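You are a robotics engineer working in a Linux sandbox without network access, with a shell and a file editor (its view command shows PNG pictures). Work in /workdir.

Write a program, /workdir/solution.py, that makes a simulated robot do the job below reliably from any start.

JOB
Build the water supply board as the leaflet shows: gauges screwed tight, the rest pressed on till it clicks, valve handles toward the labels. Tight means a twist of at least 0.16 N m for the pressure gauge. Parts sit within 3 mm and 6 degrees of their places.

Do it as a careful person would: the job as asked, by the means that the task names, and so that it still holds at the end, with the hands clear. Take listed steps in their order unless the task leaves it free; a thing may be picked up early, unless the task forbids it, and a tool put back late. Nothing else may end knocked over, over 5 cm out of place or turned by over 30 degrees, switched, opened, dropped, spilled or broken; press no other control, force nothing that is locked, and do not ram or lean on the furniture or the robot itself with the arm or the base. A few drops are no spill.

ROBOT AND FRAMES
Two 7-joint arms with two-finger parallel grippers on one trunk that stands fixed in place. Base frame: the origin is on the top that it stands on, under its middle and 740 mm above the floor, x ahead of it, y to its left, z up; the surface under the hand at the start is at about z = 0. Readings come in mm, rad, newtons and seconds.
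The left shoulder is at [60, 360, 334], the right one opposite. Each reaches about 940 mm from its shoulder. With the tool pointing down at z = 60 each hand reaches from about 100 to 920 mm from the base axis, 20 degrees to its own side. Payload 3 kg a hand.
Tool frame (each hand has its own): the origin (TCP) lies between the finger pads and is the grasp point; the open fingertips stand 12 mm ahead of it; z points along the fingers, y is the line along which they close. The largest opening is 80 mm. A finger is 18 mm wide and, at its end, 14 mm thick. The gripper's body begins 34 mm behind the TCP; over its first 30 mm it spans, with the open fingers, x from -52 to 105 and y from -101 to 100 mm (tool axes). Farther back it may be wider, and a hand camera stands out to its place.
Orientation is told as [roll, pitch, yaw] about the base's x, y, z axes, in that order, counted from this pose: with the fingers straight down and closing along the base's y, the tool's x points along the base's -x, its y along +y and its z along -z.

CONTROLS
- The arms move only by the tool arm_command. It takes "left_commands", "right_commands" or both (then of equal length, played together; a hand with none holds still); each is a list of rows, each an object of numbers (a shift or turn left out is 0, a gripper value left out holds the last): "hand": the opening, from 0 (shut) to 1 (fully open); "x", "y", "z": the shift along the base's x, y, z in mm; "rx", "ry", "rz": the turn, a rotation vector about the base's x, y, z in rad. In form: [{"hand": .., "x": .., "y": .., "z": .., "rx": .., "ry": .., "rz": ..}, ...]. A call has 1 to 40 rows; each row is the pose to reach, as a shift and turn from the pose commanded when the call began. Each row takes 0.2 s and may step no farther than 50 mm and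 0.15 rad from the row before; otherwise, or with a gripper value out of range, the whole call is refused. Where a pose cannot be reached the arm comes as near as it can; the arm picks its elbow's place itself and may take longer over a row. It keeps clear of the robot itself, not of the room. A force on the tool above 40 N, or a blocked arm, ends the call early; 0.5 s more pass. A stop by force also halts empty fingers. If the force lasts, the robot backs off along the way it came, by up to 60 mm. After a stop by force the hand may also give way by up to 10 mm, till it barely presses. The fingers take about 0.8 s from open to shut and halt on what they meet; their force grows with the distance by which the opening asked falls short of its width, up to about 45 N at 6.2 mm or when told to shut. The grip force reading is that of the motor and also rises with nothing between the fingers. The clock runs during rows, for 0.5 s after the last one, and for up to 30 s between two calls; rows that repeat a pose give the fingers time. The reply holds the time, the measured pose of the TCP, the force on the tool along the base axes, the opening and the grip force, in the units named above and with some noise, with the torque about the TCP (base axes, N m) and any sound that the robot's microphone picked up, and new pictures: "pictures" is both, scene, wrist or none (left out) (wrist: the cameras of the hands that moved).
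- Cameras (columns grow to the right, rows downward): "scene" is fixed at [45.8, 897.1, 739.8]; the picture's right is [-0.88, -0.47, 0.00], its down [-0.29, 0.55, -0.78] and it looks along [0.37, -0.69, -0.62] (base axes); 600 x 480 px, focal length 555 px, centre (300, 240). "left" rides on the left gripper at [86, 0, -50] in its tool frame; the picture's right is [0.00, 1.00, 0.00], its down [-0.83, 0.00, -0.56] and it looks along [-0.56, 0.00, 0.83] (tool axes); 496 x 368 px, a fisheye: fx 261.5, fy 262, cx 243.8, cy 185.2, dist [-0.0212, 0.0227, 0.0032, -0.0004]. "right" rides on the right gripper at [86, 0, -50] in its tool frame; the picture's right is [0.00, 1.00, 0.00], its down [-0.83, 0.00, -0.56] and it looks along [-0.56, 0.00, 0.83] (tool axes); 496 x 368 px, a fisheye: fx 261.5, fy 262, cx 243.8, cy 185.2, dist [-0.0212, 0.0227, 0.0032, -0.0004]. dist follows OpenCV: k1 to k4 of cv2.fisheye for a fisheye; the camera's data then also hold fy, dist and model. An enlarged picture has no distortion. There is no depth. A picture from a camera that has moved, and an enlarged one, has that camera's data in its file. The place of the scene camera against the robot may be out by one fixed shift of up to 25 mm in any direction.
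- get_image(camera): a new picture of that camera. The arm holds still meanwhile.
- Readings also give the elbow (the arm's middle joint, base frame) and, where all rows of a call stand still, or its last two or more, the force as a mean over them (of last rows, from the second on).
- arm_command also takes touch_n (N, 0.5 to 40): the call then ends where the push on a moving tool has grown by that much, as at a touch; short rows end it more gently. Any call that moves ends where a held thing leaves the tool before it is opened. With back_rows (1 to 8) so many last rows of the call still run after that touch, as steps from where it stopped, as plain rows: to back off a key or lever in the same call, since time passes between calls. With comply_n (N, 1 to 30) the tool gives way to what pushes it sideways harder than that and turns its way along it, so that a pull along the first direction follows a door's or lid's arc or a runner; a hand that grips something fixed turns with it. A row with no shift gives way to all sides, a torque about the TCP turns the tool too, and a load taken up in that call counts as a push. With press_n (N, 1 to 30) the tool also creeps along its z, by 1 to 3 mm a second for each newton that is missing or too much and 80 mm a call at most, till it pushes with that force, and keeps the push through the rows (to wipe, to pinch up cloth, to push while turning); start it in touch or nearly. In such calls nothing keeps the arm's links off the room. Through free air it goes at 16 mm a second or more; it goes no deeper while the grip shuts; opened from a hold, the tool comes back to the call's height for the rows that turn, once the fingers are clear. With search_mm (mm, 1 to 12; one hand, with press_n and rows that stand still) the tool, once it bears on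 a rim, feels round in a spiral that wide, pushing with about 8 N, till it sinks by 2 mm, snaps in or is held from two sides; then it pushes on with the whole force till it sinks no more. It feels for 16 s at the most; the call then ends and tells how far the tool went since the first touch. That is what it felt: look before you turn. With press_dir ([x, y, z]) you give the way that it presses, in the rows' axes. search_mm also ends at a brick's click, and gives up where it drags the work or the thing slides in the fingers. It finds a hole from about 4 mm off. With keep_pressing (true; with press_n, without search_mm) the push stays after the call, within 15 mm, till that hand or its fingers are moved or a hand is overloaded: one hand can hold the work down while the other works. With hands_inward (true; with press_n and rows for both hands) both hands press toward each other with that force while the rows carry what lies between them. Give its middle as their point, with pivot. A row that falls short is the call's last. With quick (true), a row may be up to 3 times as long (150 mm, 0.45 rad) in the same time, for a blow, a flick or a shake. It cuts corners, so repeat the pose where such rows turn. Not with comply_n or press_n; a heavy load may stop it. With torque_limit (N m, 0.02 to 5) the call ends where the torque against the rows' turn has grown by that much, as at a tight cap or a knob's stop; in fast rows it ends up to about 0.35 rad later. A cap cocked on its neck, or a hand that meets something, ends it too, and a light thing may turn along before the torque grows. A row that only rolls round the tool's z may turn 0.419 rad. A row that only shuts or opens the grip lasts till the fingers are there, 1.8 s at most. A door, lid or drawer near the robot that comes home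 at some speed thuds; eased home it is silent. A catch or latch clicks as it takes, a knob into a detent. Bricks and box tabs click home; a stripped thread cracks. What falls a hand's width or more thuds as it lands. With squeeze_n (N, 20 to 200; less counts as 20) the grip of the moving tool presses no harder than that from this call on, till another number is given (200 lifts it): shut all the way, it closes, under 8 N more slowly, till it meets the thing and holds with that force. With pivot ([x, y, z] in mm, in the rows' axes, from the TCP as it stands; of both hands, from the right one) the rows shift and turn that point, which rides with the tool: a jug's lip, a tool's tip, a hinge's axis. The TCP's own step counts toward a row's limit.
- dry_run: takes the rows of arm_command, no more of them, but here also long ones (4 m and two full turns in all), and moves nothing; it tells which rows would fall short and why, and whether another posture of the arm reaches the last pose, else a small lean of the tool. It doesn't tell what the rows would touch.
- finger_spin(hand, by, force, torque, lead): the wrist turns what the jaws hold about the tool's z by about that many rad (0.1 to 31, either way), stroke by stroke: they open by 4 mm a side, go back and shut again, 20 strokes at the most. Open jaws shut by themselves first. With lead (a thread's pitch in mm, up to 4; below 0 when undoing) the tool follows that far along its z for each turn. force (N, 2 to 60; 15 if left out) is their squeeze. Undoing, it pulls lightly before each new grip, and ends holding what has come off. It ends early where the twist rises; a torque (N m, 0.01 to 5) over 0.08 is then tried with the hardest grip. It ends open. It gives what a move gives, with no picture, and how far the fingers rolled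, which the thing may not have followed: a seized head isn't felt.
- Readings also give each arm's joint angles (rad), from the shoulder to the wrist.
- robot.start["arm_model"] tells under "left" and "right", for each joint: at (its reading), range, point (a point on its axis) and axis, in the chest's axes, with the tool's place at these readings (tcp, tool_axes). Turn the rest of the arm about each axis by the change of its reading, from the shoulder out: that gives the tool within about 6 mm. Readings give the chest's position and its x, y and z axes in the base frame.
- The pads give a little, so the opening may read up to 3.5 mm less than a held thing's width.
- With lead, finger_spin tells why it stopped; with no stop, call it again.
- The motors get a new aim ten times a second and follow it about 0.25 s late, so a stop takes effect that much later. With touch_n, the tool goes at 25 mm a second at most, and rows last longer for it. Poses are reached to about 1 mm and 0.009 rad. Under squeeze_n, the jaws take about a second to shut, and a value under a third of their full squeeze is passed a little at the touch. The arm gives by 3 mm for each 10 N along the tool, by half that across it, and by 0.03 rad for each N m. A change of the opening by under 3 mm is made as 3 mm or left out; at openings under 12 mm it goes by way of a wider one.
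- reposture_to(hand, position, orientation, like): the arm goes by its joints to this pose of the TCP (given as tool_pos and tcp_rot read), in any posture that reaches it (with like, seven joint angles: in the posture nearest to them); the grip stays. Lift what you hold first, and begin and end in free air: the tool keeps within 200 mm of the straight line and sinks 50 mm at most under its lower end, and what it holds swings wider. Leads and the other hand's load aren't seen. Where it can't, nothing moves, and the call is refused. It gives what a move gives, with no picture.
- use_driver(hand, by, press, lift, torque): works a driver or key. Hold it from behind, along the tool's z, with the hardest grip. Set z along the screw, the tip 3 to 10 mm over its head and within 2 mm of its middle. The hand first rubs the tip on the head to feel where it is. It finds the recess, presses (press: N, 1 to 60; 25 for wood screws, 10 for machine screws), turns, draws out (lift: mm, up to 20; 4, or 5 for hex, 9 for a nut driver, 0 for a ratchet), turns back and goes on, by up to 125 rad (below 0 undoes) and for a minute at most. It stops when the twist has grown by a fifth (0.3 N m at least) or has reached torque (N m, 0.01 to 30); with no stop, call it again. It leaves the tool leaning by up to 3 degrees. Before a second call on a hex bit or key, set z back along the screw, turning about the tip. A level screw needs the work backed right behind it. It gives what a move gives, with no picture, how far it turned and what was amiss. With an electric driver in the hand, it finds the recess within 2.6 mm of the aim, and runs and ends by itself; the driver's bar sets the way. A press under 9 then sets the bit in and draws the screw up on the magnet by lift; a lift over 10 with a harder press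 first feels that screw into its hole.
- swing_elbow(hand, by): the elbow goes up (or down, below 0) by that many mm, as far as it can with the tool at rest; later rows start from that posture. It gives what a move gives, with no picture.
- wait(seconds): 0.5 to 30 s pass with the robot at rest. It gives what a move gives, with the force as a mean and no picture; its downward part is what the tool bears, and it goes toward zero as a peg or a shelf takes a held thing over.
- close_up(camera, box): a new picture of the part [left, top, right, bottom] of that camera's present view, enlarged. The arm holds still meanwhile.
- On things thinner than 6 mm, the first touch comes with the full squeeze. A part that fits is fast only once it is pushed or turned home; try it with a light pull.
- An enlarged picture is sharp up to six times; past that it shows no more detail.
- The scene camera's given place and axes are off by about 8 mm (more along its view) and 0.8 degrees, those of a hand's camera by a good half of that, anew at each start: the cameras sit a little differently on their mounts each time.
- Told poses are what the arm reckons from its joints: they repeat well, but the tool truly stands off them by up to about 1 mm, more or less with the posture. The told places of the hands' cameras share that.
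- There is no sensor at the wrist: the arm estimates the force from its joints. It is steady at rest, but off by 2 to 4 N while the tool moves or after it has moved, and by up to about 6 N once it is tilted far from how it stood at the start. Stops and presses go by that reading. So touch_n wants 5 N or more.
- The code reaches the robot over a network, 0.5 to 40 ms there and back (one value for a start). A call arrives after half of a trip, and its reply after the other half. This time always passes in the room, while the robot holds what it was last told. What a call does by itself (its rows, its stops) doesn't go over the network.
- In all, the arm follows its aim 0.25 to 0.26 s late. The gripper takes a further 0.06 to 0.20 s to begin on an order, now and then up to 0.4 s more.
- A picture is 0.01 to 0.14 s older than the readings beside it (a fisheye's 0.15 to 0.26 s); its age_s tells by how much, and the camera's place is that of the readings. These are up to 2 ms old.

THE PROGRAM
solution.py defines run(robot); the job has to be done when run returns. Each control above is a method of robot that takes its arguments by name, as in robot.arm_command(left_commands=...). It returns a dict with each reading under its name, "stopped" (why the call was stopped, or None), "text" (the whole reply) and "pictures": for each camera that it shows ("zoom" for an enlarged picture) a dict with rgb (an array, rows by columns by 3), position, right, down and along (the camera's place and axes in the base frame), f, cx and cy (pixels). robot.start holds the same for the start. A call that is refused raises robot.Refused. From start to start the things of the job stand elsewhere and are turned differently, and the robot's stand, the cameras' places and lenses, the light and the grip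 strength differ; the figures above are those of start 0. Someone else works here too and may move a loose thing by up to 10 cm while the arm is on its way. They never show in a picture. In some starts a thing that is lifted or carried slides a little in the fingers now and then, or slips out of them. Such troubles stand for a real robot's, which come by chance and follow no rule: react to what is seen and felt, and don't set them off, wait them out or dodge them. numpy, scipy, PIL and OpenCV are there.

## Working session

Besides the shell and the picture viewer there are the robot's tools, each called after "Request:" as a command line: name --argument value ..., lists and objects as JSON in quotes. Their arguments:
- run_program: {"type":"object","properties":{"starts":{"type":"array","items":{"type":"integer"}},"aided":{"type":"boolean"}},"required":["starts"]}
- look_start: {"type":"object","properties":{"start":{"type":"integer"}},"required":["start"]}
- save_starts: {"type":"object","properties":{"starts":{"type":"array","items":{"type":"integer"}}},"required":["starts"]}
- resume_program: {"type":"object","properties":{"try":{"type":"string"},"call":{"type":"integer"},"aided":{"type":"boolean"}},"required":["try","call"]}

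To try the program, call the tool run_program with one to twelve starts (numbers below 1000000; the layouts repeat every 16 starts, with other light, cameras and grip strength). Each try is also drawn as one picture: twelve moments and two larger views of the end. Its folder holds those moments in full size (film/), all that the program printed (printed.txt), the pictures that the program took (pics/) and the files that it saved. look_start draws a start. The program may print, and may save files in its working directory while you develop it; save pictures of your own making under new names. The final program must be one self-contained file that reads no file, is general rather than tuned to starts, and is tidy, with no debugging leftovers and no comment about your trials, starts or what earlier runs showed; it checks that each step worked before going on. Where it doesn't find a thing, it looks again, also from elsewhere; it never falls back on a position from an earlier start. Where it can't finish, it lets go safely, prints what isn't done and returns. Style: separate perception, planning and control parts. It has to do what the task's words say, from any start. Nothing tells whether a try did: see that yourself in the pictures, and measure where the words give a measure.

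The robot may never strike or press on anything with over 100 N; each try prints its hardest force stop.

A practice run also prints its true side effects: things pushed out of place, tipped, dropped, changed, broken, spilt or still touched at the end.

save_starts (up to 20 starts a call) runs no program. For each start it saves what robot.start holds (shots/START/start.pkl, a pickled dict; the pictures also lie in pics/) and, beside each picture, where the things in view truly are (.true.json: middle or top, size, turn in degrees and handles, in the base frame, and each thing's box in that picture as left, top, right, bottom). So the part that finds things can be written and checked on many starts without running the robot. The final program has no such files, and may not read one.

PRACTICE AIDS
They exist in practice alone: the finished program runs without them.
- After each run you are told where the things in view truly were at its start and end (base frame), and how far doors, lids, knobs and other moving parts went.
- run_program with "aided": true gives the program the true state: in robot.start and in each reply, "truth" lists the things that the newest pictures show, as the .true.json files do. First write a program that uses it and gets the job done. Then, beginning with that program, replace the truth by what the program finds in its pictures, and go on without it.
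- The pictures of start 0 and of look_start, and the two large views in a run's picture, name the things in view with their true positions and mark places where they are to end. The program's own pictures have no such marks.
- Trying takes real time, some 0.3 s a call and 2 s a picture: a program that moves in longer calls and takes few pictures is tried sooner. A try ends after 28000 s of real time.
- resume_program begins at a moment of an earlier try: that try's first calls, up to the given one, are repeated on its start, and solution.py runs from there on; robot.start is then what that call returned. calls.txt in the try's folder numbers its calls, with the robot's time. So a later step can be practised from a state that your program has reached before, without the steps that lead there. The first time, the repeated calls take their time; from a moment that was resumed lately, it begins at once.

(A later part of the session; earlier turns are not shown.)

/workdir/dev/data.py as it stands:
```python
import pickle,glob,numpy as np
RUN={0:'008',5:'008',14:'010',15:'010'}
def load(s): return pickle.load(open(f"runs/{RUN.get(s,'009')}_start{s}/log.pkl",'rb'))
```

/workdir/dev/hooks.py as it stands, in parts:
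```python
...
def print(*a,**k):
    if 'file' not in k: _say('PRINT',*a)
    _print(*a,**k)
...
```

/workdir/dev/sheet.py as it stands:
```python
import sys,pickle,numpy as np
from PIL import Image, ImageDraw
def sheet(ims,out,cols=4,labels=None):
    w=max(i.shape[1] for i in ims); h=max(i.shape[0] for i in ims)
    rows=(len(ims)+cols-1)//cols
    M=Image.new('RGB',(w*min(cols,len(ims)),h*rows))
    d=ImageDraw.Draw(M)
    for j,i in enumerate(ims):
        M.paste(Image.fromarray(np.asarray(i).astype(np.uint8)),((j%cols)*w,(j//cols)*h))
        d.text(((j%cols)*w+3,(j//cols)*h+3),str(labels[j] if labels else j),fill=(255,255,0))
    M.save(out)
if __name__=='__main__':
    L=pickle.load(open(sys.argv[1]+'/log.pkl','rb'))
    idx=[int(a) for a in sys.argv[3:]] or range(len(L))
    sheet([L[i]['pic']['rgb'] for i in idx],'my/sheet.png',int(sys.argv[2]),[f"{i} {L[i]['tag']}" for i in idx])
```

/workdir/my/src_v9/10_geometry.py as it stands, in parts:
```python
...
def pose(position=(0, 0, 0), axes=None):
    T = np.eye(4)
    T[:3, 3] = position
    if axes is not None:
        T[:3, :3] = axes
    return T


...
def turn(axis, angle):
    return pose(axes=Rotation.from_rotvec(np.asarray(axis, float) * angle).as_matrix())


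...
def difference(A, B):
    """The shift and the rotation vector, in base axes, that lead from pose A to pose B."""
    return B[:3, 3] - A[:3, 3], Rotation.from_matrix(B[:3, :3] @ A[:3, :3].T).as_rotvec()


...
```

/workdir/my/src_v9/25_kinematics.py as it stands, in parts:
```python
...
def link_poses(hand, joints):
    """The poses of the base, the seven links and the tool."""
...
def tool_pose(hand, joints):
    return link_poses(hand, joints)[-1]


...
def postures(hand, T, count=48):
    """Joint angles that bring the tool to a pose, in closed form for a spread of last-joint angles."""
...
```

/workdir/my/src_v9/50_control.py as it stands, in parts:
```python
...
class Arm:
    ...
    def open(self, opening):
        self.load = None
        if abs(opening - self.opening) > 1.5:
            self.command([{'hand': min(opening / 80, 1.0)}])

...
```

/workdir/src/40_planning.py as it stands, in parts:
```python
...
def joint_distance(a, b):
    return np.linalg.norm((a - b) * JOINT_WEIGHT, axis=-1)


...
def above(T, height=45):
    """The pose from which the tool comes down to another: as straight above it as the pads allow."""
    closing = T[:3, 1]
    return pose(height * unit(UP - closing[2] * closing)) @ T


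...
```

```bash
cd /workdir; sed -n 230,605p src/40_planning.py
```

```text
        apart = min([angle_between(outward, other - target) for other in earlier], default=np.pi)
        fault = 12 * blockers.blocks(eye, points).mean() + 8 * ramp(apart, 55 * DEG, 10 * DEG)
        for roll in (0, 50, -50):
            camera = pose(eye, axes_from(-outward, np.cross(level, UP))) @ turn(UP, roll * DEG)
            options.append((fault + abs(roll) / 100, camera @ inverse(CAMERA_MOUNT)))
    best = (np.inf, None)
    for fault, T in sorted(options, key=lambda option: option[0]):
        way = space.reach([T], near) if fault + 1 < best[0] else None
        if way and fault + way.cost < best[0]:
            best = (fault + way.cost, way.posture)
    return best[1]


@dataclass(eq=False)
class Grasp:
    """The tool's pose in a part's frame, the point that the fingers shut on and the width that they find there.

    The fingers come down turned by the skew, and as a rule turn the part straight as they shut.
    """
    local: np.ndarray
    point: tuple
    width: float
    upright: bool = False
    merit: float = 0.0
    spare: float = 12.0
    skew: float = 0.0

    @property
    def opening(self):
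        return self.width + self.spare + 24 * abs(self.skew)

    def tool(self, part):
        T = part.pose @ self.local
        if not self.skew:
            return T
        pivot = carry(part.pose, self.point)
        return pose(pivot) @ turn(UP, self.skew) @ pose(-pivot) @ T


@lru_cache(maxsize=None)
def hand_skin(opening):
    """Points on the fingers, and on the rest of the hand."""
    solids = hand_body(opening).solids
    return Body(solids[:4]).skin(6), Body(solids[4:]).skin(14)


def clearance(poses, points, obstacles, reach):
    """For each pose, the least distance from the points to the obstacles; below zero it is only rough."""
    room = obstacles.distance(carry(poses, points[::11]), reach).min(1)
    room[room > 0] = obstacles.distance(carry(poses[room > 0], points), reach).min(1)
    return room


def hand_room(poses, opening, obstacles):
    """For each tool pose, the least distance to the obstacles from the fingers and from the rest of the hand."""
    rooms = [clearance(poses.reshape(-1, 4, 4), points, obstacles, 15) for points in hand_skin(round(opening))]
    return np.reshape(rooms, (2, *poses.shape[:-2]))


def upright_grasps(kind):
    """The grasps from above by which a part can be fitted.

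    Those are best that show the camera a valve's handle. On a header the hand may lean, to give the arm room.
    """
    point, width = kind.upright
    yaws, leans = (range(-165, 181, 15), [0]) if kind in FITTINGS else ((0, 180), (0, 20, -20))
    return [Grasp(pose(point) @ turn(EY, lean * DEG) @ turn(UP, (yaw + 180) * DEG) @ FINGERS_DOWN, point, width, True,
                  10.0 - abs(lean) / 7 - (0 if kind.is_round else abs(yaw) / 90)) for yaw in yaws for lean in leans]


@lru_cache(maxsize=64)
def side_grasps(kind, up):
    """All other grasps that come down steeply enough on a part, in whose frame the vertical is up.

    For a header those are far the best by which it can be set upright.
    """
    angles = np.arange(0, 360, 7.5) * DEG
    rays = np.stack([np.cos(angles), np.sin(angles), 0 * angles], 1)
    across = [(np.cross(UP, ray), ray * np.sin(lean) + UP * np.cos(lean))
              for ray in rays[::2] for lean in angles[:25:2]]
    along = [(UP, ray) for ray in rays]
    grasps = []
    for holds, ways in ((kind.grips, across), (kind.pinches, along)):
        ways = [(closing, outward) for closing, outward in ways
                if outward @ up > np.cos(50 * DEG) and abs(closing @ up) < np.sin(33 * DEG)]
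        for (point, width, merit), (closing, outward), flip, rise in itertools.product(
                holds, ways, (1, -1), (3.5, 7, 10)):
            local = pose(point + rise * outward, axes_from(-outward, flip * np.cross(outward, closing)))
            merit -= 0.035 * rise ** 2 + 3 * angle_between(outward, up) + 4 * abs(closing @ up)
            merit -= 15 * (kind not in FITTINGS and outward[2] < np.cos(50 * DEG))
            grasps.append(Grasp(local, point, width, merit=merit))
    return grasps


def cramped_grasps(part, obstacles):
    """Grasps for a lying part in a tight spot, found by varying those that leave the most room for their lean."""
    chance, up = np.random.default_rng(0), unit(part.pose[2, :3] * (1, 1, 0))
    low, high = np.array([(-55 * DEG, 55 * DEG), (-28 * DEG, 28 * DEG), (3, 10), (-5, 5)]).T
    holds = [(hold, UP) for hold in part.kind.grips] + [(hold, np.cross(up, UP)) for hold in part.kind.pinches]
    for ((point, width, _), across), flip in itertools.product(holds, (1, -1)):
        level = pose(point, axes_from(-up, flip * across))
        trials = chance.uniform(low, high, (300, 4))
        for _ in range(6):
            grasps = [Grasp(level @ turn(EY, lean) @ shift(aside, 0, -rise), point, width, skew=skew,
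                            merit=-4 * abs(skew) - 0.2 * rise) for lean, skew, rise, aside in trials]
            fingers, rest = hand_room(np.array([grasp.tool(part) for grasp in grasps]), width + 15, obstacles)
            merits = np.minimum(np.minimum(fingers + 2, rest), 6) + [0.3 * grasp.merit for grasp in grasps]
            order = np.argsort(-merits)
            best = order[np.sort(np.unique(np.round(trials[order, 0] / (3 * DEG)), return_index=True)[1])][:10]
            if merits[best[0]] < -12:
                break
            scatter = chance.normal(0, 0.07, (len(best), 15, 4)) * (high - low)
            trials = np.r_[trials[best], (trials[best, None] + scatter).reshape(-1, 4).clip(low, high)]
        yield from (grasps[k] for k in best)


def candidate_grasps(part, obstacles):
    """Batches of grasps for a resting part, the plainest first."""
    def sound(grasps):
        """Skewed fingers at the very end of a part would only push it away."""
        return [grasp for grasp in grasps if grasp.local[2, 3] > 2]

    plain = [grasp for grasp in upright_grasps(part.kind) if grasp.tool(part)[2, 2] < -np.cos(62 * DEG)]
    plain += side_grasps(part.kind, tuple(part.pose[2, :3].round(2)))
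    yield plain
    if part.kind in FITTINGS and abs(part.pose[2, 2]) < 0.6:
        yield [replace(grasp, skew=skew) for grasp in sound(plain) for skew in (-18 * DEG, 18 * DEG)]
        yield sound(cramped_grasps(part, obstacles))
        yield [replace(grasp, skew=skew) for grasp in sound(plain) for skew in (-35 * DEG, 35 * DEG)]


def above(T, height=45):
    """The pose from which the tool comes down to another: as straight above it as the pads allow."""
    closing = T[:3, 1]
    return pose(height * unit(UP - closing[2] * closing)) @ T


def free_grasps(part, obstacles, grasps, is_wanted):
    """Those of the grasps that are wanted and for which the hand has room, best first."""
    body, found = part.body, []
    for opening in {round(grasp.opening) for grasp in grasps}:
        group = [grasp for grasp in grasps if round(grasp.opening) == opening]
        poses = np.array([grasp.tool(part) for grasp in group])
        rest = clearance(poses, hand_skin(0)[1], obstacles, 13)
        group, poses, rest = list(itertools.compress(group, rest > 2)), poses[rest > 2], rest[rest > 2]
        for spare in (12, 7) if group else ():
            points = hand_skin(round(replace(group[0], spare=spare).opening))[0]
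            fingers = clearance(poses, points, obstacles, 4)
            merits = 1.2 * np.minimum(fingers, 3.3) + 0.4 * np.minimum(rest, 12) + 0.25 * spare
            found += [replace(group[k], merit=group[k].merit + merits[k], spare=spare)
                      for k in np.flatnonzero(fingers > 0.8)]
    for grasp in filter(is_wanted, sorted(found, key=lambda grasp: -grasp.merit)):
        T = grasp.tool(part)
        descent = np.array([above(T, height) for height in (8, 16, 24, 33, 45)])
        if ((hand_room(T, grasp.opening + 6 - grasp.spare, body) > (1, 3)).all()
                and hand_room(descent, grasp.opening, body).min() > grasp.spare / 6
                and hand_room(descent, grasp.opening, obstacles).min() > 0.8):
            yield grasp


def taking_grasps(grasps, held, margin=2.0):
    """Those of the grasps by which the other hand can take over a part so held, best first.

    Fingers that close across the giver's are best: between them the two pairs of pads set the part straight.
    """
    if not grasps:
        return []
    poses = inverse(held.local) @ np.array([grasp.local for grasp in grasps])
    giver = hand_body(held.width) + Body(hand_body(held.width + 12).solids[:4])
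    fingers, rest = np.min([hand_room(shift(z=-away) @ poses @ shift(z=-back), opening, giver)
                            for opening, back, away in ((grasps[0].width, 0, 0), (grasps[0].width, 0, -20),
                                                        (grasps[0].opening, 0, 0), (grasps[0].opening, 20, 0))], 0)
    merits = (np.minimum(fingers, 4) + 0.2 * np.minimum(rest, 15) - 5 * np.abs(poses[:, 1, 1])
              + [grasp.merit for grasp in grasps])
    return [grasps[k] for k in np.argsort(-merits, kind='stable') if fingers[k] > margin and rest[k] > 3 * margin]


ENTRIES = np.array([height * UP for height in (15, 40, 65)]
                   + [carry(turn(UP, bearing * DEG), offset) for offset in ((90, 0, 40), (90, 0, 65), (170, 0, 45))
                      for bearing in range(0, 360, 45)])


def plan_way_down(space, T, opening, obstacles, near=HOME):
    """A clear way down to a tool pose, or None. It starts low and well inside the bench's edge, where the arm can
    swing with the space's load."""
    over = above(T)
    if not space.reach([over, T], near, from_transit=False):
        return None
    faults = space.bench.hazard(carry(over, space.middle) + ENTRIES) + np.linalg.norm(ENTRIES, axis=1) / 2000
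    for offset in ENTRIES[np.argsort(faults)]:
        line = np.array([pose(share * offset) @ over for share in np.linspace(1, 0.15, 7)])
        room = np.r_[hand_room(line, opening, obstacles), [obstacles.distance(carry(line, space.load)).min(1)]]
        needed = 3 + np.linspace(1, 0, 7) * np.hypot(*offset[:2]) / 40
        way = (room > needed).all() and space.reach([line[0], over, T], near)
        if way:
            return way
    return None


def plan_seatings(bench, space, grasp, place, near=HOME):
    """Ways to bring a held part down on its place."""
    obstacles = bench.obstacles([bench.fitted.get(place)]) + KEEP_OFF
    space = space.carrying(place.kind, grasp)
    for yaw in range(0, 360, 30) if place.kind.is_round else (0,):
        T = bench.seat(place) @ turn(UP, yaw * DEG) @ grasp.local
        has_room = hand_room(T, grasp.opening, obstacles).min() > 1.5
        way = has_room and plan_way_down(space, T, grasp.opening, obstacles, near)
        if way:
            yield way


def seating_grasps(bench, place):
    """For each hand, the upright grasps with which it reaches a place most at ease."""
    grasps, found = upright_grasps(place.kind), {}
    for hand in HANDS:
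        space = Space(hand, bench, bench.obstacles())
        costs = np.array([min((way.cost for way in plan_seatings(bench, space, grasp, place)), default=np.inf)
                          for grasp in (grasps[:1] if place.kind.is_round else grasps)])
        found[hand] = list(itertools.compress(grasps, itertools.cycle(costs < costs.min() + 1.6)))
    return found


@dataclass
class Pick:
    hand: str
    part: Part
    grasp: Grasp
    way: Way

    def resembles(self, other):
        move, rotation = difference(self.way.poses[-1], other.way.poses[-1])
        return self.hand == other.hand and np.linalg.norm(move) < 12 and np.linalg.norm(rotation) < 20 * DEG


def plan_picks(bench, part, obstacles, finals=None):
    """Ways to pick up a part, best first.

    With finals, the grasps by which each hand can fit it, only those that are one of them or lead to one.
    """
    def attitude(hand, grasp):
        return hand, grasp.point, grasp.upright, *grasp.tool(part)[:3, :2].round(3).flat

    def serves(hand, grasp):
        if attitude(hand, grasp) in out_of_reach:
            return False
        if finals is None:
            return True
        if grasp.upright:
            return any(np.allclose(grasp.local, final.local) for final in finals[hand])
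        alike = (hand, *grasp.local[2].round(1), np.linalg.norm(grasp.local[:2, 3]).round(1))
        if alike not in passable:
            passable[alike] = part.kind in FITTINGS and bool(taking_grasps(finals[OTHER[hand]], grasp))
        return passable[alike]

    spaces = {hand: Space(hand, bench, obstacles) for hand in HANDS if from_arm(hand, part.centre) < 930}
    obstacles, passable, out_of_reach = obstacles + KEEP_OFF, {}, set()
    nearby = obstacles.near(part.centre, 330)
    for grasps in candidate_grasps(part, nearby):
        useful = free_grasps(part, nearby, grasps, lambda grasp: any(serves(hand, grasp) for hand in spaces))
        for grasp in itertools.islice(useful, 150):
            ways = {hand: plan_way_down(spaces[hand].carrying(part.kind, grasp), grasp.tool(part), grasp.opening,
                                        obstacles) for hand in spaces if serves(hand, grasp)}
            out_of_reach.update(attitude(hand, grasp) for hand, way in ways.items() if not way)
            for hand in sorted(filter(ways.get, ways), key=lambda hand: ways[hand].cost):
                yield Pick(hand, part, grasp, ways[hand])


def from_arm(hand, points):
    return np.linalg.norm((points - arm_base(hand)[:3, 3])[..., :2], axis=-1)


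def nearer_hand(point):
    return 'left' if point[1] > 0 else 'right'


@lru_cache(maxsize=256)
def gets_shut_in(bench, part):
    """Whether a loose fitting would be in the way of the finished board, or hard to reach beside it."""
    finished = bench.finished()
    gap = finished.distance(carry(part.pose, part.kind.samples), 200).min()
    if part.kind not in FITTINGS or gap > 150:
        return False
    obstacles = bench.obstacles(bench.loose) + (finished + bench.furniture()).grown(6)
    return gap < 10 or not any(plan_picks(bench, part, obstacles))


@dataclass
class Meeting:
    giving: Way
    taking: Way
    grasp: Grasp


STAND_OFF = shift(z=-70)
BACKWARD = np.linspace(np.eye(4), STAND_OFF, 4)


def plan_meetings(bench, giver, kind, held, finals, near):
    """Ways for the hands to meet over the bench, so that the other takes a part upright; best first."""
    taker, obstacles = OTHER[giver], bench.obstacles()
    spots = bench.grid(90, 130)
    over_board = BOARD_BASE.moved(bench.board).distance(spots) < 40
    faults = np.abs(spots - (380, 0, 0)) @ (1 / 250, 1 / 300, 0) + 1.2 * over_board
    faults += 10 * ((bench.furniture() + TRUNK).distance(spots, 150) < 130)
    options, grasps = [], taking_grasps(finals, held) or taking_grasps(finals, held, 0.8)
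    for (rank, grasp), k, yaw, tip, height in itertools.product(
            enumerate(grasps[:4]), np.argsort(faults)[:8], (0, 30, -30, 60, -60), (0, 25, -25), (120, 160, 240)):
        spot = spots[k] + height * UP
        fault = faults[k] + 0.6 * rank + abs(yaw) / 90 + abs(tip) / 60 + 10 * bench.hazard(spot)
        options.append((fault, grasp, pose(spot) @ turn(UP, yaw * DEG) @ turn(EX, tip * DEG)))
    options.sort(key=lambda option: option[0])
    spaces = {hand: Space(hand, bench, obstacles) for hand in HANDS}
    spaces[giver] = spaces[giver].carrying(kind, held)
    for batch in range(0, len(options), 60):
        found = []
        for fault, grasp, spot in options[batch:batch + 60]:
            a, b = held.local[:3, 2], grasp.local[:3, 2]
            between = pose(grasp.local[:3, 3], axes_from(a + b + 0.01 * held.local[:3, 0], a - b))
            T = spot @ pose(axes=axes_from(-UP, -SIDE[giver] * EY)) @ inverse(between)
            giving = (all(hand_room(T @ each.local @ BACKWARD, each.opening, obstacles).min() > MARGIN
                          for each in (held, grasp))
                      and spaces[giver].reach([T @ held.local, T @ held.local @ STAND_OFF], near))
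            taking = giving and spaces[taker].beside(giving.posture).reach(
                [T @ grasp.local @ STAND_OFF, T @ grasp.local], HOME)
            if taking:
                found.append((fault + giving.cost + taking.cost, Meeting(giving, taking, grasp)))
        yield from (meeting for _, meeting in sorted(found, key=lambda entry: entry[0])[:3])


def resting_poses(kind, grasp):
    """Poses over the origin in which to let go of a held part: standing or lying, whichever leaves the tool the
    more upright, and else leaning more and more toward how it hangs from the upright tool."""
    outward = -grasp.local[:3, 2]
    rests = kind.rests
    if kind.is_round:
        rests = [rest @ turn(UP, heading(rest[2]) - heading(outward)) for rest in rests
                 if not 0.2 < abs(rest[2, 2]) < 0.9]
    rest = max(rests, key=lambda rest: rest[2, :3] @ outward)
    lean = carry(rest, outward)
    for share in (0, 0.2, 0.4, 1):
        attitude = turn(unit(np.cross(lean, UP)), share * angle_between(lean, UP)) @ rest
        T = attitude @ pose(-kind.middle)
        T = shift(z=-carry(T, kind.body.corners())[:, 2].min()) @ T
        if hand_room(T @ grasp.local, grasp.opening, BENCH_TOP)[1] > 4:
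            yield T


def plan_put_downs(bench, space, kind, grasp, rest, start, finals):
    """Ways to lay a held part so on a free spot of the bench: those first from where it can go to its place."""
    spots, obstacles = bench.grid(45, 110), bench.obstacles() + KEEP_OFF
    around = bench.things() + bench.finished() + bench.furniture() + TRUNK
    room = around.distance(spots + 12 * UP, 110)
    cramped = ramp((bench.furniture() + MAST).distance(spots + 12 * UP, 200), 170, 0)
    space = space.carrying(kind, grasp)
    pickers = [hand for hand in HANDS if finals[hand if rest[2, 2] > 0.7 else OTHER[hand]]] or HANDS
    farthest = np.maximum(from_arm(space.hand, spots), np.min([from_arm(hand, spots) for hand in pickers], 0))
    awkward = ramp(COLUMNS.distance(spots, 300), 260, 60) + 4 * ramp(farthest, 730, 900)
    hazard = bench.hazard(spots + 100 * UP)
    faults = np.linalg.norm(spots - start, axis=1) / 20 + 80 * (cramped + awkward) + 300 * hazard
    spare = []
    for gap, spot in itertools.product((15, 5), spots[np.argsort(faults - room)]):
        ways = []
        for yaw in range(0, 360, 30):
            T = pose(spot) @ turn(UP, yaw * DEG) @ rest
            tool, samples = T @ grasp.local, carry(T, kind.samples)
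            if (around.distance(samples).min() > gap and bench.to_edge(samples).min() > 50
                    and hand_room(tool, grasp.opening, obstacles)[1] > 4):
                ways.append(plan_way_down(space, tool, grasp.opening, obstacles))
        for way in sorted(filter(None, ways), key=lambda way: way.cost)[:2]:
            laid = Part(kind, way.poses[-1] @ inverse(grasp.local))
            picks = plan_picks(bench, laid, bench.obstacles() + bench.finished(), finals)
            if len(spare) > 11 or (any(picks) and not gets_shut_in(bench, laid)):
                yield way
            else:
                spare.append(way)
    yield from spare
```

```bash
cd /workdir; export OMP_NUM_THREADS=1; cat dev/lib.py | head -30; cat > dev/t_x9.py <<'E'
import pickle,numpy as np,glob
for f in sorted(glob.glob('/workdir/src/*.py')): exec(open(f).read())
np.set_printoptions(precision=2,suppress=True,linewidth=250)
R=pickle.load(open('/workdir/my/calls.pkl','rb'))
def jac(h,q):
    P=link_poses(h,q); p=P[-1][:3,3]
    return np.array([np.r_[np.cross(T[:3,2],p-T[:3,3])/1000,0.3*T[:3,2]] for T in P[1:8]]).T
out=[]
for d,C in R:
    for i,c in enumerate(C[:-3]):
        n,k,a,r=c
        if a.get('press_n')!=8: continue
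        h='left' if 'left_commands' in a else 'right'
        if len(a[h+'_commands'])==10:
            j=next((j for j in range(i+1,min(len(C),i+30)) if C[j][2].get('press_n')==8),None)
            if j is None: continue
            big=max(np.abs(C[x][3][h+'_force']).max() for x in (i-1,i,j-1,j))>12 or any(x[3].get('heard') or 'limit' in str(x[3].get('stopped')) for x in C[i-1:j+2])
            q=np.array(r[h+'_joint angles']); U,s,_=np.linalg.svd(jac(h,q))
            out.append((s[-1],f"{'**' if big else '  '} {d[:3]} {d[-2:]} {h[0]} s{s[-1]:.3f} q{q} u{U[:,-1]}"))
for o in sorted(out)[:48]: print(o[1])
print([round(o[0],3) for o in sorted(out)[48:] if '**' in o[1]], sorted(out)[-1][0])
E
python dev/t_x9.py | cut -c1-200
```

```text
import glob,sys,pickle,time
sys.path.insert(0,'/workdir/dev')
for _f in sorted(glob.glob('/workdir/src/*.py')): exec(compile(open(_f).read(),_f,'exec'))
from data import load
from sheet import sheet
np.set_printoptions(precision=2,suppress=True,linewidth=160)
def overlay(view,bodies,crop=None,size=400,others=None,gamma=.75,edges=True):
    """crop=(centre,half) in mm"""
    if crop is None: lo=np.zeros(2); k=size/view.size.max()
    else:
        r=crop[1]/view.grain(crop[0]); lo=view.project(np.array(crop[0],float))-r; k=size/(2*r)
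    im=cv2.warpAffine(view.rgb,np.array([[k,0,-lo[0]*k],[0,k,-lo[1]*k]]),(size,size),flags=cv2.INTER_CUBIC)
    im=np.ascontiguousarray((255*(im/255.)**gamma).astype(np.uint8))
    for b in bodies:
        try: P=outline_points(b,others or NOTHING,view,max(.5,4*view.grain(b.centres.mean(0))/k))[0]
        except ValueError: continue
        for u,v in (view.project(P)-lo)*k: cv2.circle(im,(int(u*16),int(v*16)),12,(0,255,0),-1,shift=4)
    return im
KINDS={'hot ball valve':VALVES['red'],'cold ball valve':VALVES['blue'],'brass end stop':STOP,'pressure gauge':GAUGE,'hot water header':HEADERS['red'],'cold water header':HEADERS['blue']}
def cover_of(state):
    b=NOTHING
    for h in HANDS:
        q=np.array(state[h+'_joint angles']); T=pose(state[h+'_tool_pos'],Rotation.from_euler('xyz',state[h+'_tcp_rot']).as_matrix())@FINGERS_DOWN
        b=b+arm_body(h,q)+hand_body(state[h+'_grip_width']).moved(T)
    return b
def tool_of(e):
    st,h=e['state'],e['cam']; return pose(st[h+'_tool_pos'],Rotation.from_euler('xyz',st[h+'_tcp_rot']).as_matrix())@FINGERS_DOWN
def tilt_of(T): return angle_between(T[:3,2],UP)/DEG
** 033 40 l s0.022 q[-0.7   0.06  1.2   2.79 -0.15  0.34 -0.14] u[-0.39  0.28  0.83 -0.26  0.09 -0.04]
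** 033 56 l s0.036 q[-0.42  0.04  0.94  2.79 -0.1   0.33 -0.17] u[ 0.33 -0.27 -0.76  0.43 -0.22  0.07]
** 036 72 l s0.037 q[-0.41  0.04  0.93  2.79 -0.08  0.33 -0.18] u[ 0.33 -0.27 -0.75  0.44 -0.22  0.07]
** 032 40 l s0.038 q[-0.39  0.03  0.92  2.79 -0.07  0.34  0.34] u[ 0.33 -0.27 -0.75  0.45 -0.22  0.07]
   034 62 l s0.045 q[-0.04  0.15  0.99  2.7  -0.34  0.38 -1.1 ] u[ 0.13 -0.39 -0.79  0.18 -0.4   0.08]
   036 64 l s0.048 q[-0.15 -0.2   1.16  2.93  0.56  0.35 -1.89] u[ 0.36 -0.39 -0.73  0.41 -0.1   0.07]
** 034 59 l s0.048 q[-0.16 -0.2   1.17  2.92  0.57  0.35 -1.89] u[ 0.36 -0.39 -0.73  0.41 -0.09  0.06]
** 033 48 l s0.050 q[-0.14 -0.21  1.16  2.92  0.6   0.36 -1.91] u[ 0.37 -0.39 -0.72  0.42 -0.09  0.07]
** 032 45 l s0.052 q[ 0.13  0.13  0.84  2.69 -0.25  0.38 -0.63] u[ 0.11 -0.37 -0.73  0.25 -0.5   0.1 ]
   036 78 l s0.052 q[ 0.17  0.11  0.8   2.7  -0.22  0.37  0.4 ] u[ 0.1  -0.36 -0.71  0.26 -0.53  0.1 ]
   033 46 l s0.053 q[ 0.17  0.12  0.8   2.7  -0.24  0.37  0.4 ] u[ 0.1  -0.36 -0.71  0.26 -0.53  0.1 ]
   036 73 l s0.053 q[ 0.18  0.11  0.79  2.7  -0.22  0.37 -1.7 ] u[ 0.1  -0.36 -0.7   0.27 -0.54  0.1 ]
   034 59 l s0.057 q[-0.13  0.11  0.73  2.69 -0.2   0.37 -2.08] u[ 0.21 -0.3  -0.67  0.48 -0.43  0.11]
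   032 27 l s0.057 q[ 0.3  -0.13  0.63  2.95  0.28  0.3  -0.66] u[-0.24  0.35  0.47 -0.68  0.37 -0.11]
   032 32 l s0.058 q[ 0.32 -0.13  0.61  2.95  0.25  0.31  0.42] u[-0.23  0.34  0.48 -0.66  0.39 -0.11]
   033 50 r s0.060 q[ 0.7  -0.02  0.41  2.84  0.02  0.32 -1.8 ] u[-0.03 -0.27  0.41  0.44  0.74  0.13]
   034 66 r s0.061 q[ 0.73 -0.02  0.38  2.85  0.02  0.32 -1.8 ] u[-0.02 -0.26  0.39  0.44  0.75  0.14]
   036 66 r s0.061 q[ 0.72 -0.02  0.38  2.85  0.04  0.32 -1.81] u[-0.02 -0.27  0.38  0.46  0.74  0.14]
   033 52 r s0.062 q[ 0.09  0.21  0.89  2.62 -0.39  0.43  0.81] u[-0.07 -0.39  0.74  0.18  0.5   0.1 ]
   033 51 r s0.063 q[ 0.2   0.18  0.79  2.62 -0.33  0.41 -0.56] u[-0.05 -0.36  0.7   0.2   0.58  0.12]
   034 67 l s0.064 q[ 0.45  0.09  0.55  2.7  -0.12  0.36 -1.25] u[ 0.04 -0.3  -0.54  0.37 -0.68  0.14]
   034 68 r s0.064 q[ 0.24  0.17  0.76  2.63 -0.3   0.4  -0.57] u[-0.05 -0.35  0.68  0.22  0.59  0.12]
   034 70 l s0.064 q[ 0.43  0.09  0.56  2.7  -0.14  0.37 -1.24] u[ 0.04 -0.31 -0.56  0.35 -0.67  0.13]
   036 69 l s0.066 q[ 0.56 -0.04 -0.14  2.86 -0.01  0.31 -0.88] u[ 0.13  0.07 -0.15 -0.87  0.41 -0.16]
   034 58 r s0.066 q[ 0.9  -0.02  0.2   2.85  0.02  0.31 -0.22] u[-0.04  0.18 -0.21 -0.47 -0.83 -0.15]
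   033 54 r s0.066 q[ 0.32  0.16  0.68  2.63 -0.26  0.4  -0.6 ] u[-0.03 -0.34  0.63  0.25  0.64  0.14]
   033 57 l s0.066 q[ 0.48  0.09  0.51  2.7  -0.12  0.37 -1.25] u[ 0.03 -0.29 -0.51  0.38 -0.7   0.14]
   033 53 l s0.067 q[ 0.33 -0.04  0.09  2.87  0.02  0.31 -0.38] u[-0.01  0.13  0.09 -0.9   0.37 -0.15]
   036 77 l s0.067 q[ 0.49  0.09  0.5   2.7  -0.12  0.37 -0.21] u[ 0.02 -0.29 -0.51  0.38 -0.7   0.14]
   036 76 l s0.068 q[ 0.5  -0.03 -0.08  2.85 -0.01  0.32 -0.62] u[-0.1  -0.09  0.08  0.88 -0.42  0.16]
   034 60 l s0.068 q[ 0.45 -0.04 -0.02  2.86 -0.    0.32 -0.62] u[-0.06 -0.1   0.02  0.89 -0.41  0.16]
   034 63 l s0.069 q[-0.14  0.22  0.81  2.58 -0.39  0.43 -0.3 ] u[ 0.15 -0.33 -0.7   0.34 -0.49  0.12]
   033 48 l s0.069 q[ 0.19  0.09  0.44  2.7  -0.1   0.36 -0.6 ] u[ 0.1  -0.25 -0.45  0.64 -0.54  0.15]
   032 44 l s0.069 q[ 0.21 -0.03  0.22  2.85 -0.04  0.34 -0.84] u[ 0.08 -0.15 -0.3   0.83 -0.42  0.14]
   034 65 l s0.069 q[ 0.62  0.08  0.38  2.71 -0.08  0.35  0.55] u[ 0.01  0.25  0.4  -0.43  0.76 -0.16]
   034 61 l s0.070 q[ 0.59  0.08  0.41  2.7  -0.09  0.36 -0.49] u[-0.   -0.26 -0.43  0.41 -0.75  0.16]
   036 64 l s0.070 q[ 0.21  0.09  0.41  2.7  -0.1   0.37 -0.59] u[ 0.09 -0.24 -0.43  0.65 -0.55  0.15]
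   034 64 l s0.071 q[ 0.24  0.08  0.39  2.7  -0.08  0.37 -0.61] u[ 0.08 -0.24 -0.4   0.67 -0.54  0.16]
   032 33 l s0.072 q[ 0.67  0.08  0.33  2.71 -0.07  0.36 -0.25] u[ 0.03  0.23  0.35 -0.45  0.77 -0.16]
   036 71 l s0.073 q[ 0.94  0.08 -0.28  2.7   0.06  0.36 -1.76] u[ 0.22  0.03 -0.3  -0.75  0.52 -0.17]
   033 55 l s0.073 q[ 0.98  0.08 -0.32  2.7   0.05  0.36 -1.74] u[ 0.23  0.01 -0.33 -0.72  0.53 -0.17]
   032 32 l s0.074 q[ 0.35  0.08  0.28  2.7  -0.06  0.36 -0.62] u[ 0.04 -0.22 -0.3   0.71 -0.57  0.17]
   036 70 r s0.074 q[ 1.57  0.14 -0.49  2.63  0.15  0.39 -1.94] u[ 0.25  0.13 -0.48  0.46  0.67  0.16]
   032 39 l s0.074 q[ 0.34  0.08  0.3   2.7  -0.07  0.37 -1.66] u[ 0.04 -0.22 -0.32  0.7  -0.57  0.17]
   033 49 l s0.076 q[ 0.82  0.07  0.19  2.7  -0.04  0.36  0.26] u[ 0.08  0.17  0.21 -0.48  0.81 -0.18]
   032 46 l s0.077 q[ 1.13  0.08 -0.1   2.7   0.03  0.36 -0.31] u[ 0.17  0.04 -0.12 -0.53  0.8  -0.18]
   036 66 r s0.080 q[ 0.75  0.11  0.11  2.65 -0.04  0.37 -0.94] u[-0.09  0.15 -0.12 -0.6  -0.74 -0.19]
   032 34 r s0.081 q[ 0.87  0.11 -0.01  2.65 -0.01  0.37 -0.95] u[ 0.14 -0.11  0.    0.61  0.75  0.2 ]
[np.float64(0.089)] 0.13666367254854558
```

```bash
cd /workdir; export OMP_NUM_THREADS=1; cat > dev/t_x10.py <<'E'
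from lib import *
R=pickle.load(open('/workdir/my/calls.pkl','rb'))
def jac(h,q):
    P=link_poses(h,q); p=P[-1][:3,3]
    return np.array([np.r_[np.cross(T[:3,2],p-T[:3,3])/1000,T[:3,2]] for T in P[1:8]]).T
def rate(h,q): return np.linalg.norm(np.linalg.pinv(jac(h,q))[:,2])
def follow(h,q,T):
    a=tool_pose(h,q)
    for s in np.linspace(0,1,30)[1:]:
        m,r=difference(a,T); G=pose(s*m+a[:3,3])@turn(r,s)@pose(axes=a[:3,:3])
        for _ in range(2):
            m,r=difference(tool_pose(h,q),G); q=q+np.linalg.pinv(jac(h,q))@np.r_[m/1000,r]
    return q
out=[]
for d,C in R:
    for i,c in enumerate(C[:-3]):
        n,k,a,r=c
        if a.get('press_n')!=8: continue
        h='left' if 'left_commands' in a else 'right'
        if len(a[h+'_commands'])==10:
            j=max(j for j in range(i) if C[j][1]=='dry_run'); q0=np.array(next(C[x][3][h+'_joint angles'] for x in range(j,0,-1) if h+'_joint angles' in C[x][3]))
            q=np.array(r[h+'_joint angles']); T=tool_pose(h,q)
            ov=postures(h,above(T),144); q1=ov[joint_distance(ov,q0).argmin()]; ov=postures(h,T,144); q2=ov[joint_distance(ov,q1).argmin()]
            q3=follow(h,follow(h,q0,above(T)),T)
            out.append((rate(h,q),f"{d[:3]} {d[-2:]} {h[0]} z0 {tool_pose(h,q0)[2,3]:.0f} {q0[:3]} real {q[:3]} {rate(h,q):.1f} near {q2[:3]} {rate(h,q2):.1f} pinv {q3[:3]} {rate(h,q3):.1f} best {min(rate(h,x) for x in ov):.1f}"))
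for o in sorted(out)[::-1][:36]: print(o[1])
E
cd dev; python t_x10.py | cut -c1-200
```

```text
033 40 l z0 162 [-0.41 -0.3   1.04] real [-0.7   0.06  1.2 ] 37.2 near [-0.59  0.05  1.1 ] 29.3 pinv [ 352.67  -13.11 -474.25] 63.2 best 4.8
033 56 l z0 161 [-0.26 -0.24  0.87] real [-0.42  0.04  0.94] 21.1 near [-0.41  0.04  0.93] 20.9 pinv [-248.86  112.43  -59.78] 5.3 best 4.2
036 72 l z0 161 [-0.26 -0.25  0.87] real [-0.41  0.04  0.93] 20.8 near [-0.09  0.03  0.62] 11.7 pinv [102.74  29.09 236.56] 9.0 best 4.2
032 40 l z0 212 [-0.18 -0.41  0.78] real [-0.39  0.03  0.92] 19.9 near [-0.43  0.03  0.96] 21.6 pinv [-198.93  -21.34  120.76] 21.5 best 4.2
034 62 l z0 162 [ 0.02 -0.18  1.05] real [-0.04  0.15  0.99] 17.7 near [-0.01  0.14  0.96] 17.2 pinv [ -53.14   75.22 -102.72] 91.8 best 4.6
034 59 l z0 162 [ 0.04 -0.51  0.98] real [-0.16 -0.2   1.17] 16.0 near [-0.3  -0.28  1.36] 16.1 pinv [ 194.99   -1.41 -227.63] 2.6 best 5.0
036 64 l z0 163 [ 0.05 -0.51  0.97] real [-0.15 -0.2   1.16] 15.9 near [-0.29 -0.28  1.35] 16.0 pinv [  118.19   488.15 -1489.66] 3.2 best 5.0
033 48 l z0 161 [ 0.04 -0.51  0.99] real [-0.14 -0.21  1.16] 15.1 near [-0.3  -0.31  1.37] 15.2 pinv [-16.46  -4.44 156.89] 3.2 best 5.0
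032 45 l z0 212 [ 0.24 -0.32  0.82] real [0.13 0.13 0.84] 14.4 near [0.17 0.12 0.8 ] 13.6 pinv [-61.71 -41.39  94.47] 7.6 best 4.5
036 78 l z0 162 [ 0.21 -0.14  0.84] real [0.17 0.11 0.8 ] 13.8 near [0.23 0.1  0.75] 12.7 pinv [-211.05  -69.1    22.59] 15.8 best 4.7
033 46 l z0 162 [ 0.2  -0.14  0.85] real [0.17 0.12 0.8 ] 13.6 near [0.24 0.11 0.74] 12.5 pinv [ 144.4  -169.35 -372.31] 134.2 best 4.5
036 73 l z0 161 [ 0.23 -0.14  0.82] real [0.18 0.11 0.79] 13.4 near [0.23 0.11 0.74] 12.6 pinv [423.47 162.11 177.02] 4.1 best 4.6
033 52 r z0 161 [ 0.12 -0.06  0.95] real [0.09 0.21 0.89] 12.2 near [-0.04  0.25  1.01] 12.9 pinv [ 176.45 -156.06 -140.41] 45.1 best 4.2
034 59 l z0 162 [-0.09 -0.13  0.77] real [-0.13  0.11  0.73] 12.1 near [-0.04  0.1   0.65] 10.7 pinv [-130.16  114.83  391.94] 3.8 best 3.9
033 51 r z0 162 [ 0.24 -0.06  0.82] real [0.2  0.18 0.79] 11.2 near [0.33 0.16 0.67] 9.7 pinv [35.97 26.35  5.28] 14.7 best 4.0
034 68 r z0 161 [ 0.21 -0.06  0.85] real [0.24 0.17 0.76] 10.9 near [0.33 0.16 0.67] 9.8 pinv [-38.21 -48.42 -67.95] 4.2 best 4.1
034 63 l z0 163 [-0.25 -0.02  0.99] real [-0.14  0.22  0.81] 10.5 near [-0.31  0.27  0.96] 11.3 pinv [  17.2  -172.03  225.78] 4.5 best 3.9
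032 32 l z0 212 [ 0.43 -0.55  0.5 ] real [ 0.32 -0.13  0.61] 10.0 near [-0.31 -0.32  1.39] 15.2 pinv [   66.66   572.91 -1033.85] 9.4 best 7.0
033 54 r z0 162 [ 0.3  -0.05  0.76] real [0.32 0.16 0.68] 10.0 near [0.24 0.17 0.75] 10.9 pinv [ 627.55 -454.09 -493.37] 3.5 best 4.2
032 27 l z0 212 [ 0.41 -0.55  0.52] real [ 0.3  -0.13  0.63] 10.0 near [-0.3  -0.31  1.38] 15.3 pinv [ 163.94 -102.05  -57.38] 3.8 best 5.0
034 70 l z0 161 [ 0.45 -0.11  0.59] real [0.43 0.09 0.56] 9.3 near [0.43 0.09 0.56] 9.3 pinv [298.87 -48.36 431.71] 5.3 best 4.7
034 67 l z0 162 [ 0.48 -0.11  0.56] real [0.45 0.09 0.55] 9.1 near [0.6  0.08 0.4 ] 7.2 pinv [-43.21 -86.16 116.51] 4.3 best 4.6
036 74 l z0 163 [-0.5   0.52  1.59] real [-0.2   0.5   1.24] 9.1 near [-0.25  0.6   1.29] 7.8 pinv [ -14.62 -123.65  362.02] 2.4 best 4.2
033 57 l z0 162 [ 0.51 -0.11  0.52] real [0.48 0.09 0.51] 8.5 near [0.41 0.09 0.58] 9.6 pinv [ 68.16 109.53   4.6 ] 4.5 best 4.8
032 42 l z0 212 [-0.64  0.62  1.8 ] real [-0.23  0.54  1.27] 8.5 near [-0.3   0.71  1.34] 6.7 pinv [-345.73   76.11  181.67] 3.9 best 4.2
036 77 l z0 163 [ 0.51 -0.11  0.52] real [0.49 0.09 0.5 ] 8.4 near [0.75 0.08 0.26] 5.7 pinv [  7.99 -13.21  11.26] 4.2 best 3.9
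033 50 r z0 162 [ 0.75 -0.24  0.39] real [ 0.7  -0.02  0.41] 8.3 near [ 0.88 -0.02  0.22] 6.2 pinv [-147.23  -13.35  161.78] 7.4 best 5.2
034 66 r z0 162 [ 0.78 -0.23  0.36] real [ 0.73 -0.02  0.38] 8.0 near [ 0.84 -0.02  0.27] 6.7 pinv [ 273.02  175.   -309.74] 3.8 best 5.1
036 66 r z0 162 [ 0.77 -0.23  0.36] real [ 0.72 -0.02  0.38] 7.8 near [ 1.02 -0.02  0.08] 5.4 pinv [ 224.39    2.33 -132.1 ] 69.3 best 4.5
033 52 l z0 161 [-0.15  0.14  0.95] real [-0.01  0.32  0.77] 7.7 near [-0.09  0.35  0.84] 7.9 pinv [-117.58 -174.88  151.12] 3.9 best 3.7
034 68 l z0 162 [-0.16  0.14  0.96] real [-0.02  0.32  0.78] 7.7 near [-0.09  0.34  0.84] 7.9 pinv [-142.76   37.14   65.18] 3.8 best 3.7
036 77 l z0 163 [-0.14  0.13  0.94] real [-0.01  0.32  0.77] 7.7 near [-0.1   0.35  0.85] 7.9 pinv [-29.51  19.89 -59.8 ] 6.4 best 3.6
034 65 l z0 162 [-0.18  0.14  0.98] real [-0.03  0.33  0.79] 7.6 near [-0.14  0.37  0.89] 7.9 pinv [107.83  96.65 196.32] 3.6 best 3.7
033 48 l z0 162 [ 0.21 -0.1   0.45] real [0.19 0.09 0.44] 7.6 near [0.04 0.09 0.57] 9.5 pinv [  83.45  154.46 -289.36] 62.7 best 4.7
036 74 l z0 163 [-0.18  0.22  1.11] real [0.02 0.39 0.88] 7.4 near [-0.06  0.43  0.95] 7.4 pinv [-8.21 74.17 37.07] 2.7 best 3.3
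032 42 l z0 211 [-0.22 -0.03  1.19] real [0.04 0.38 0.85] 7.4 near [0.   0.4  0.89] 7.4 pinv [144.4  -49.17  17.31] 13.0 best 3.6
```

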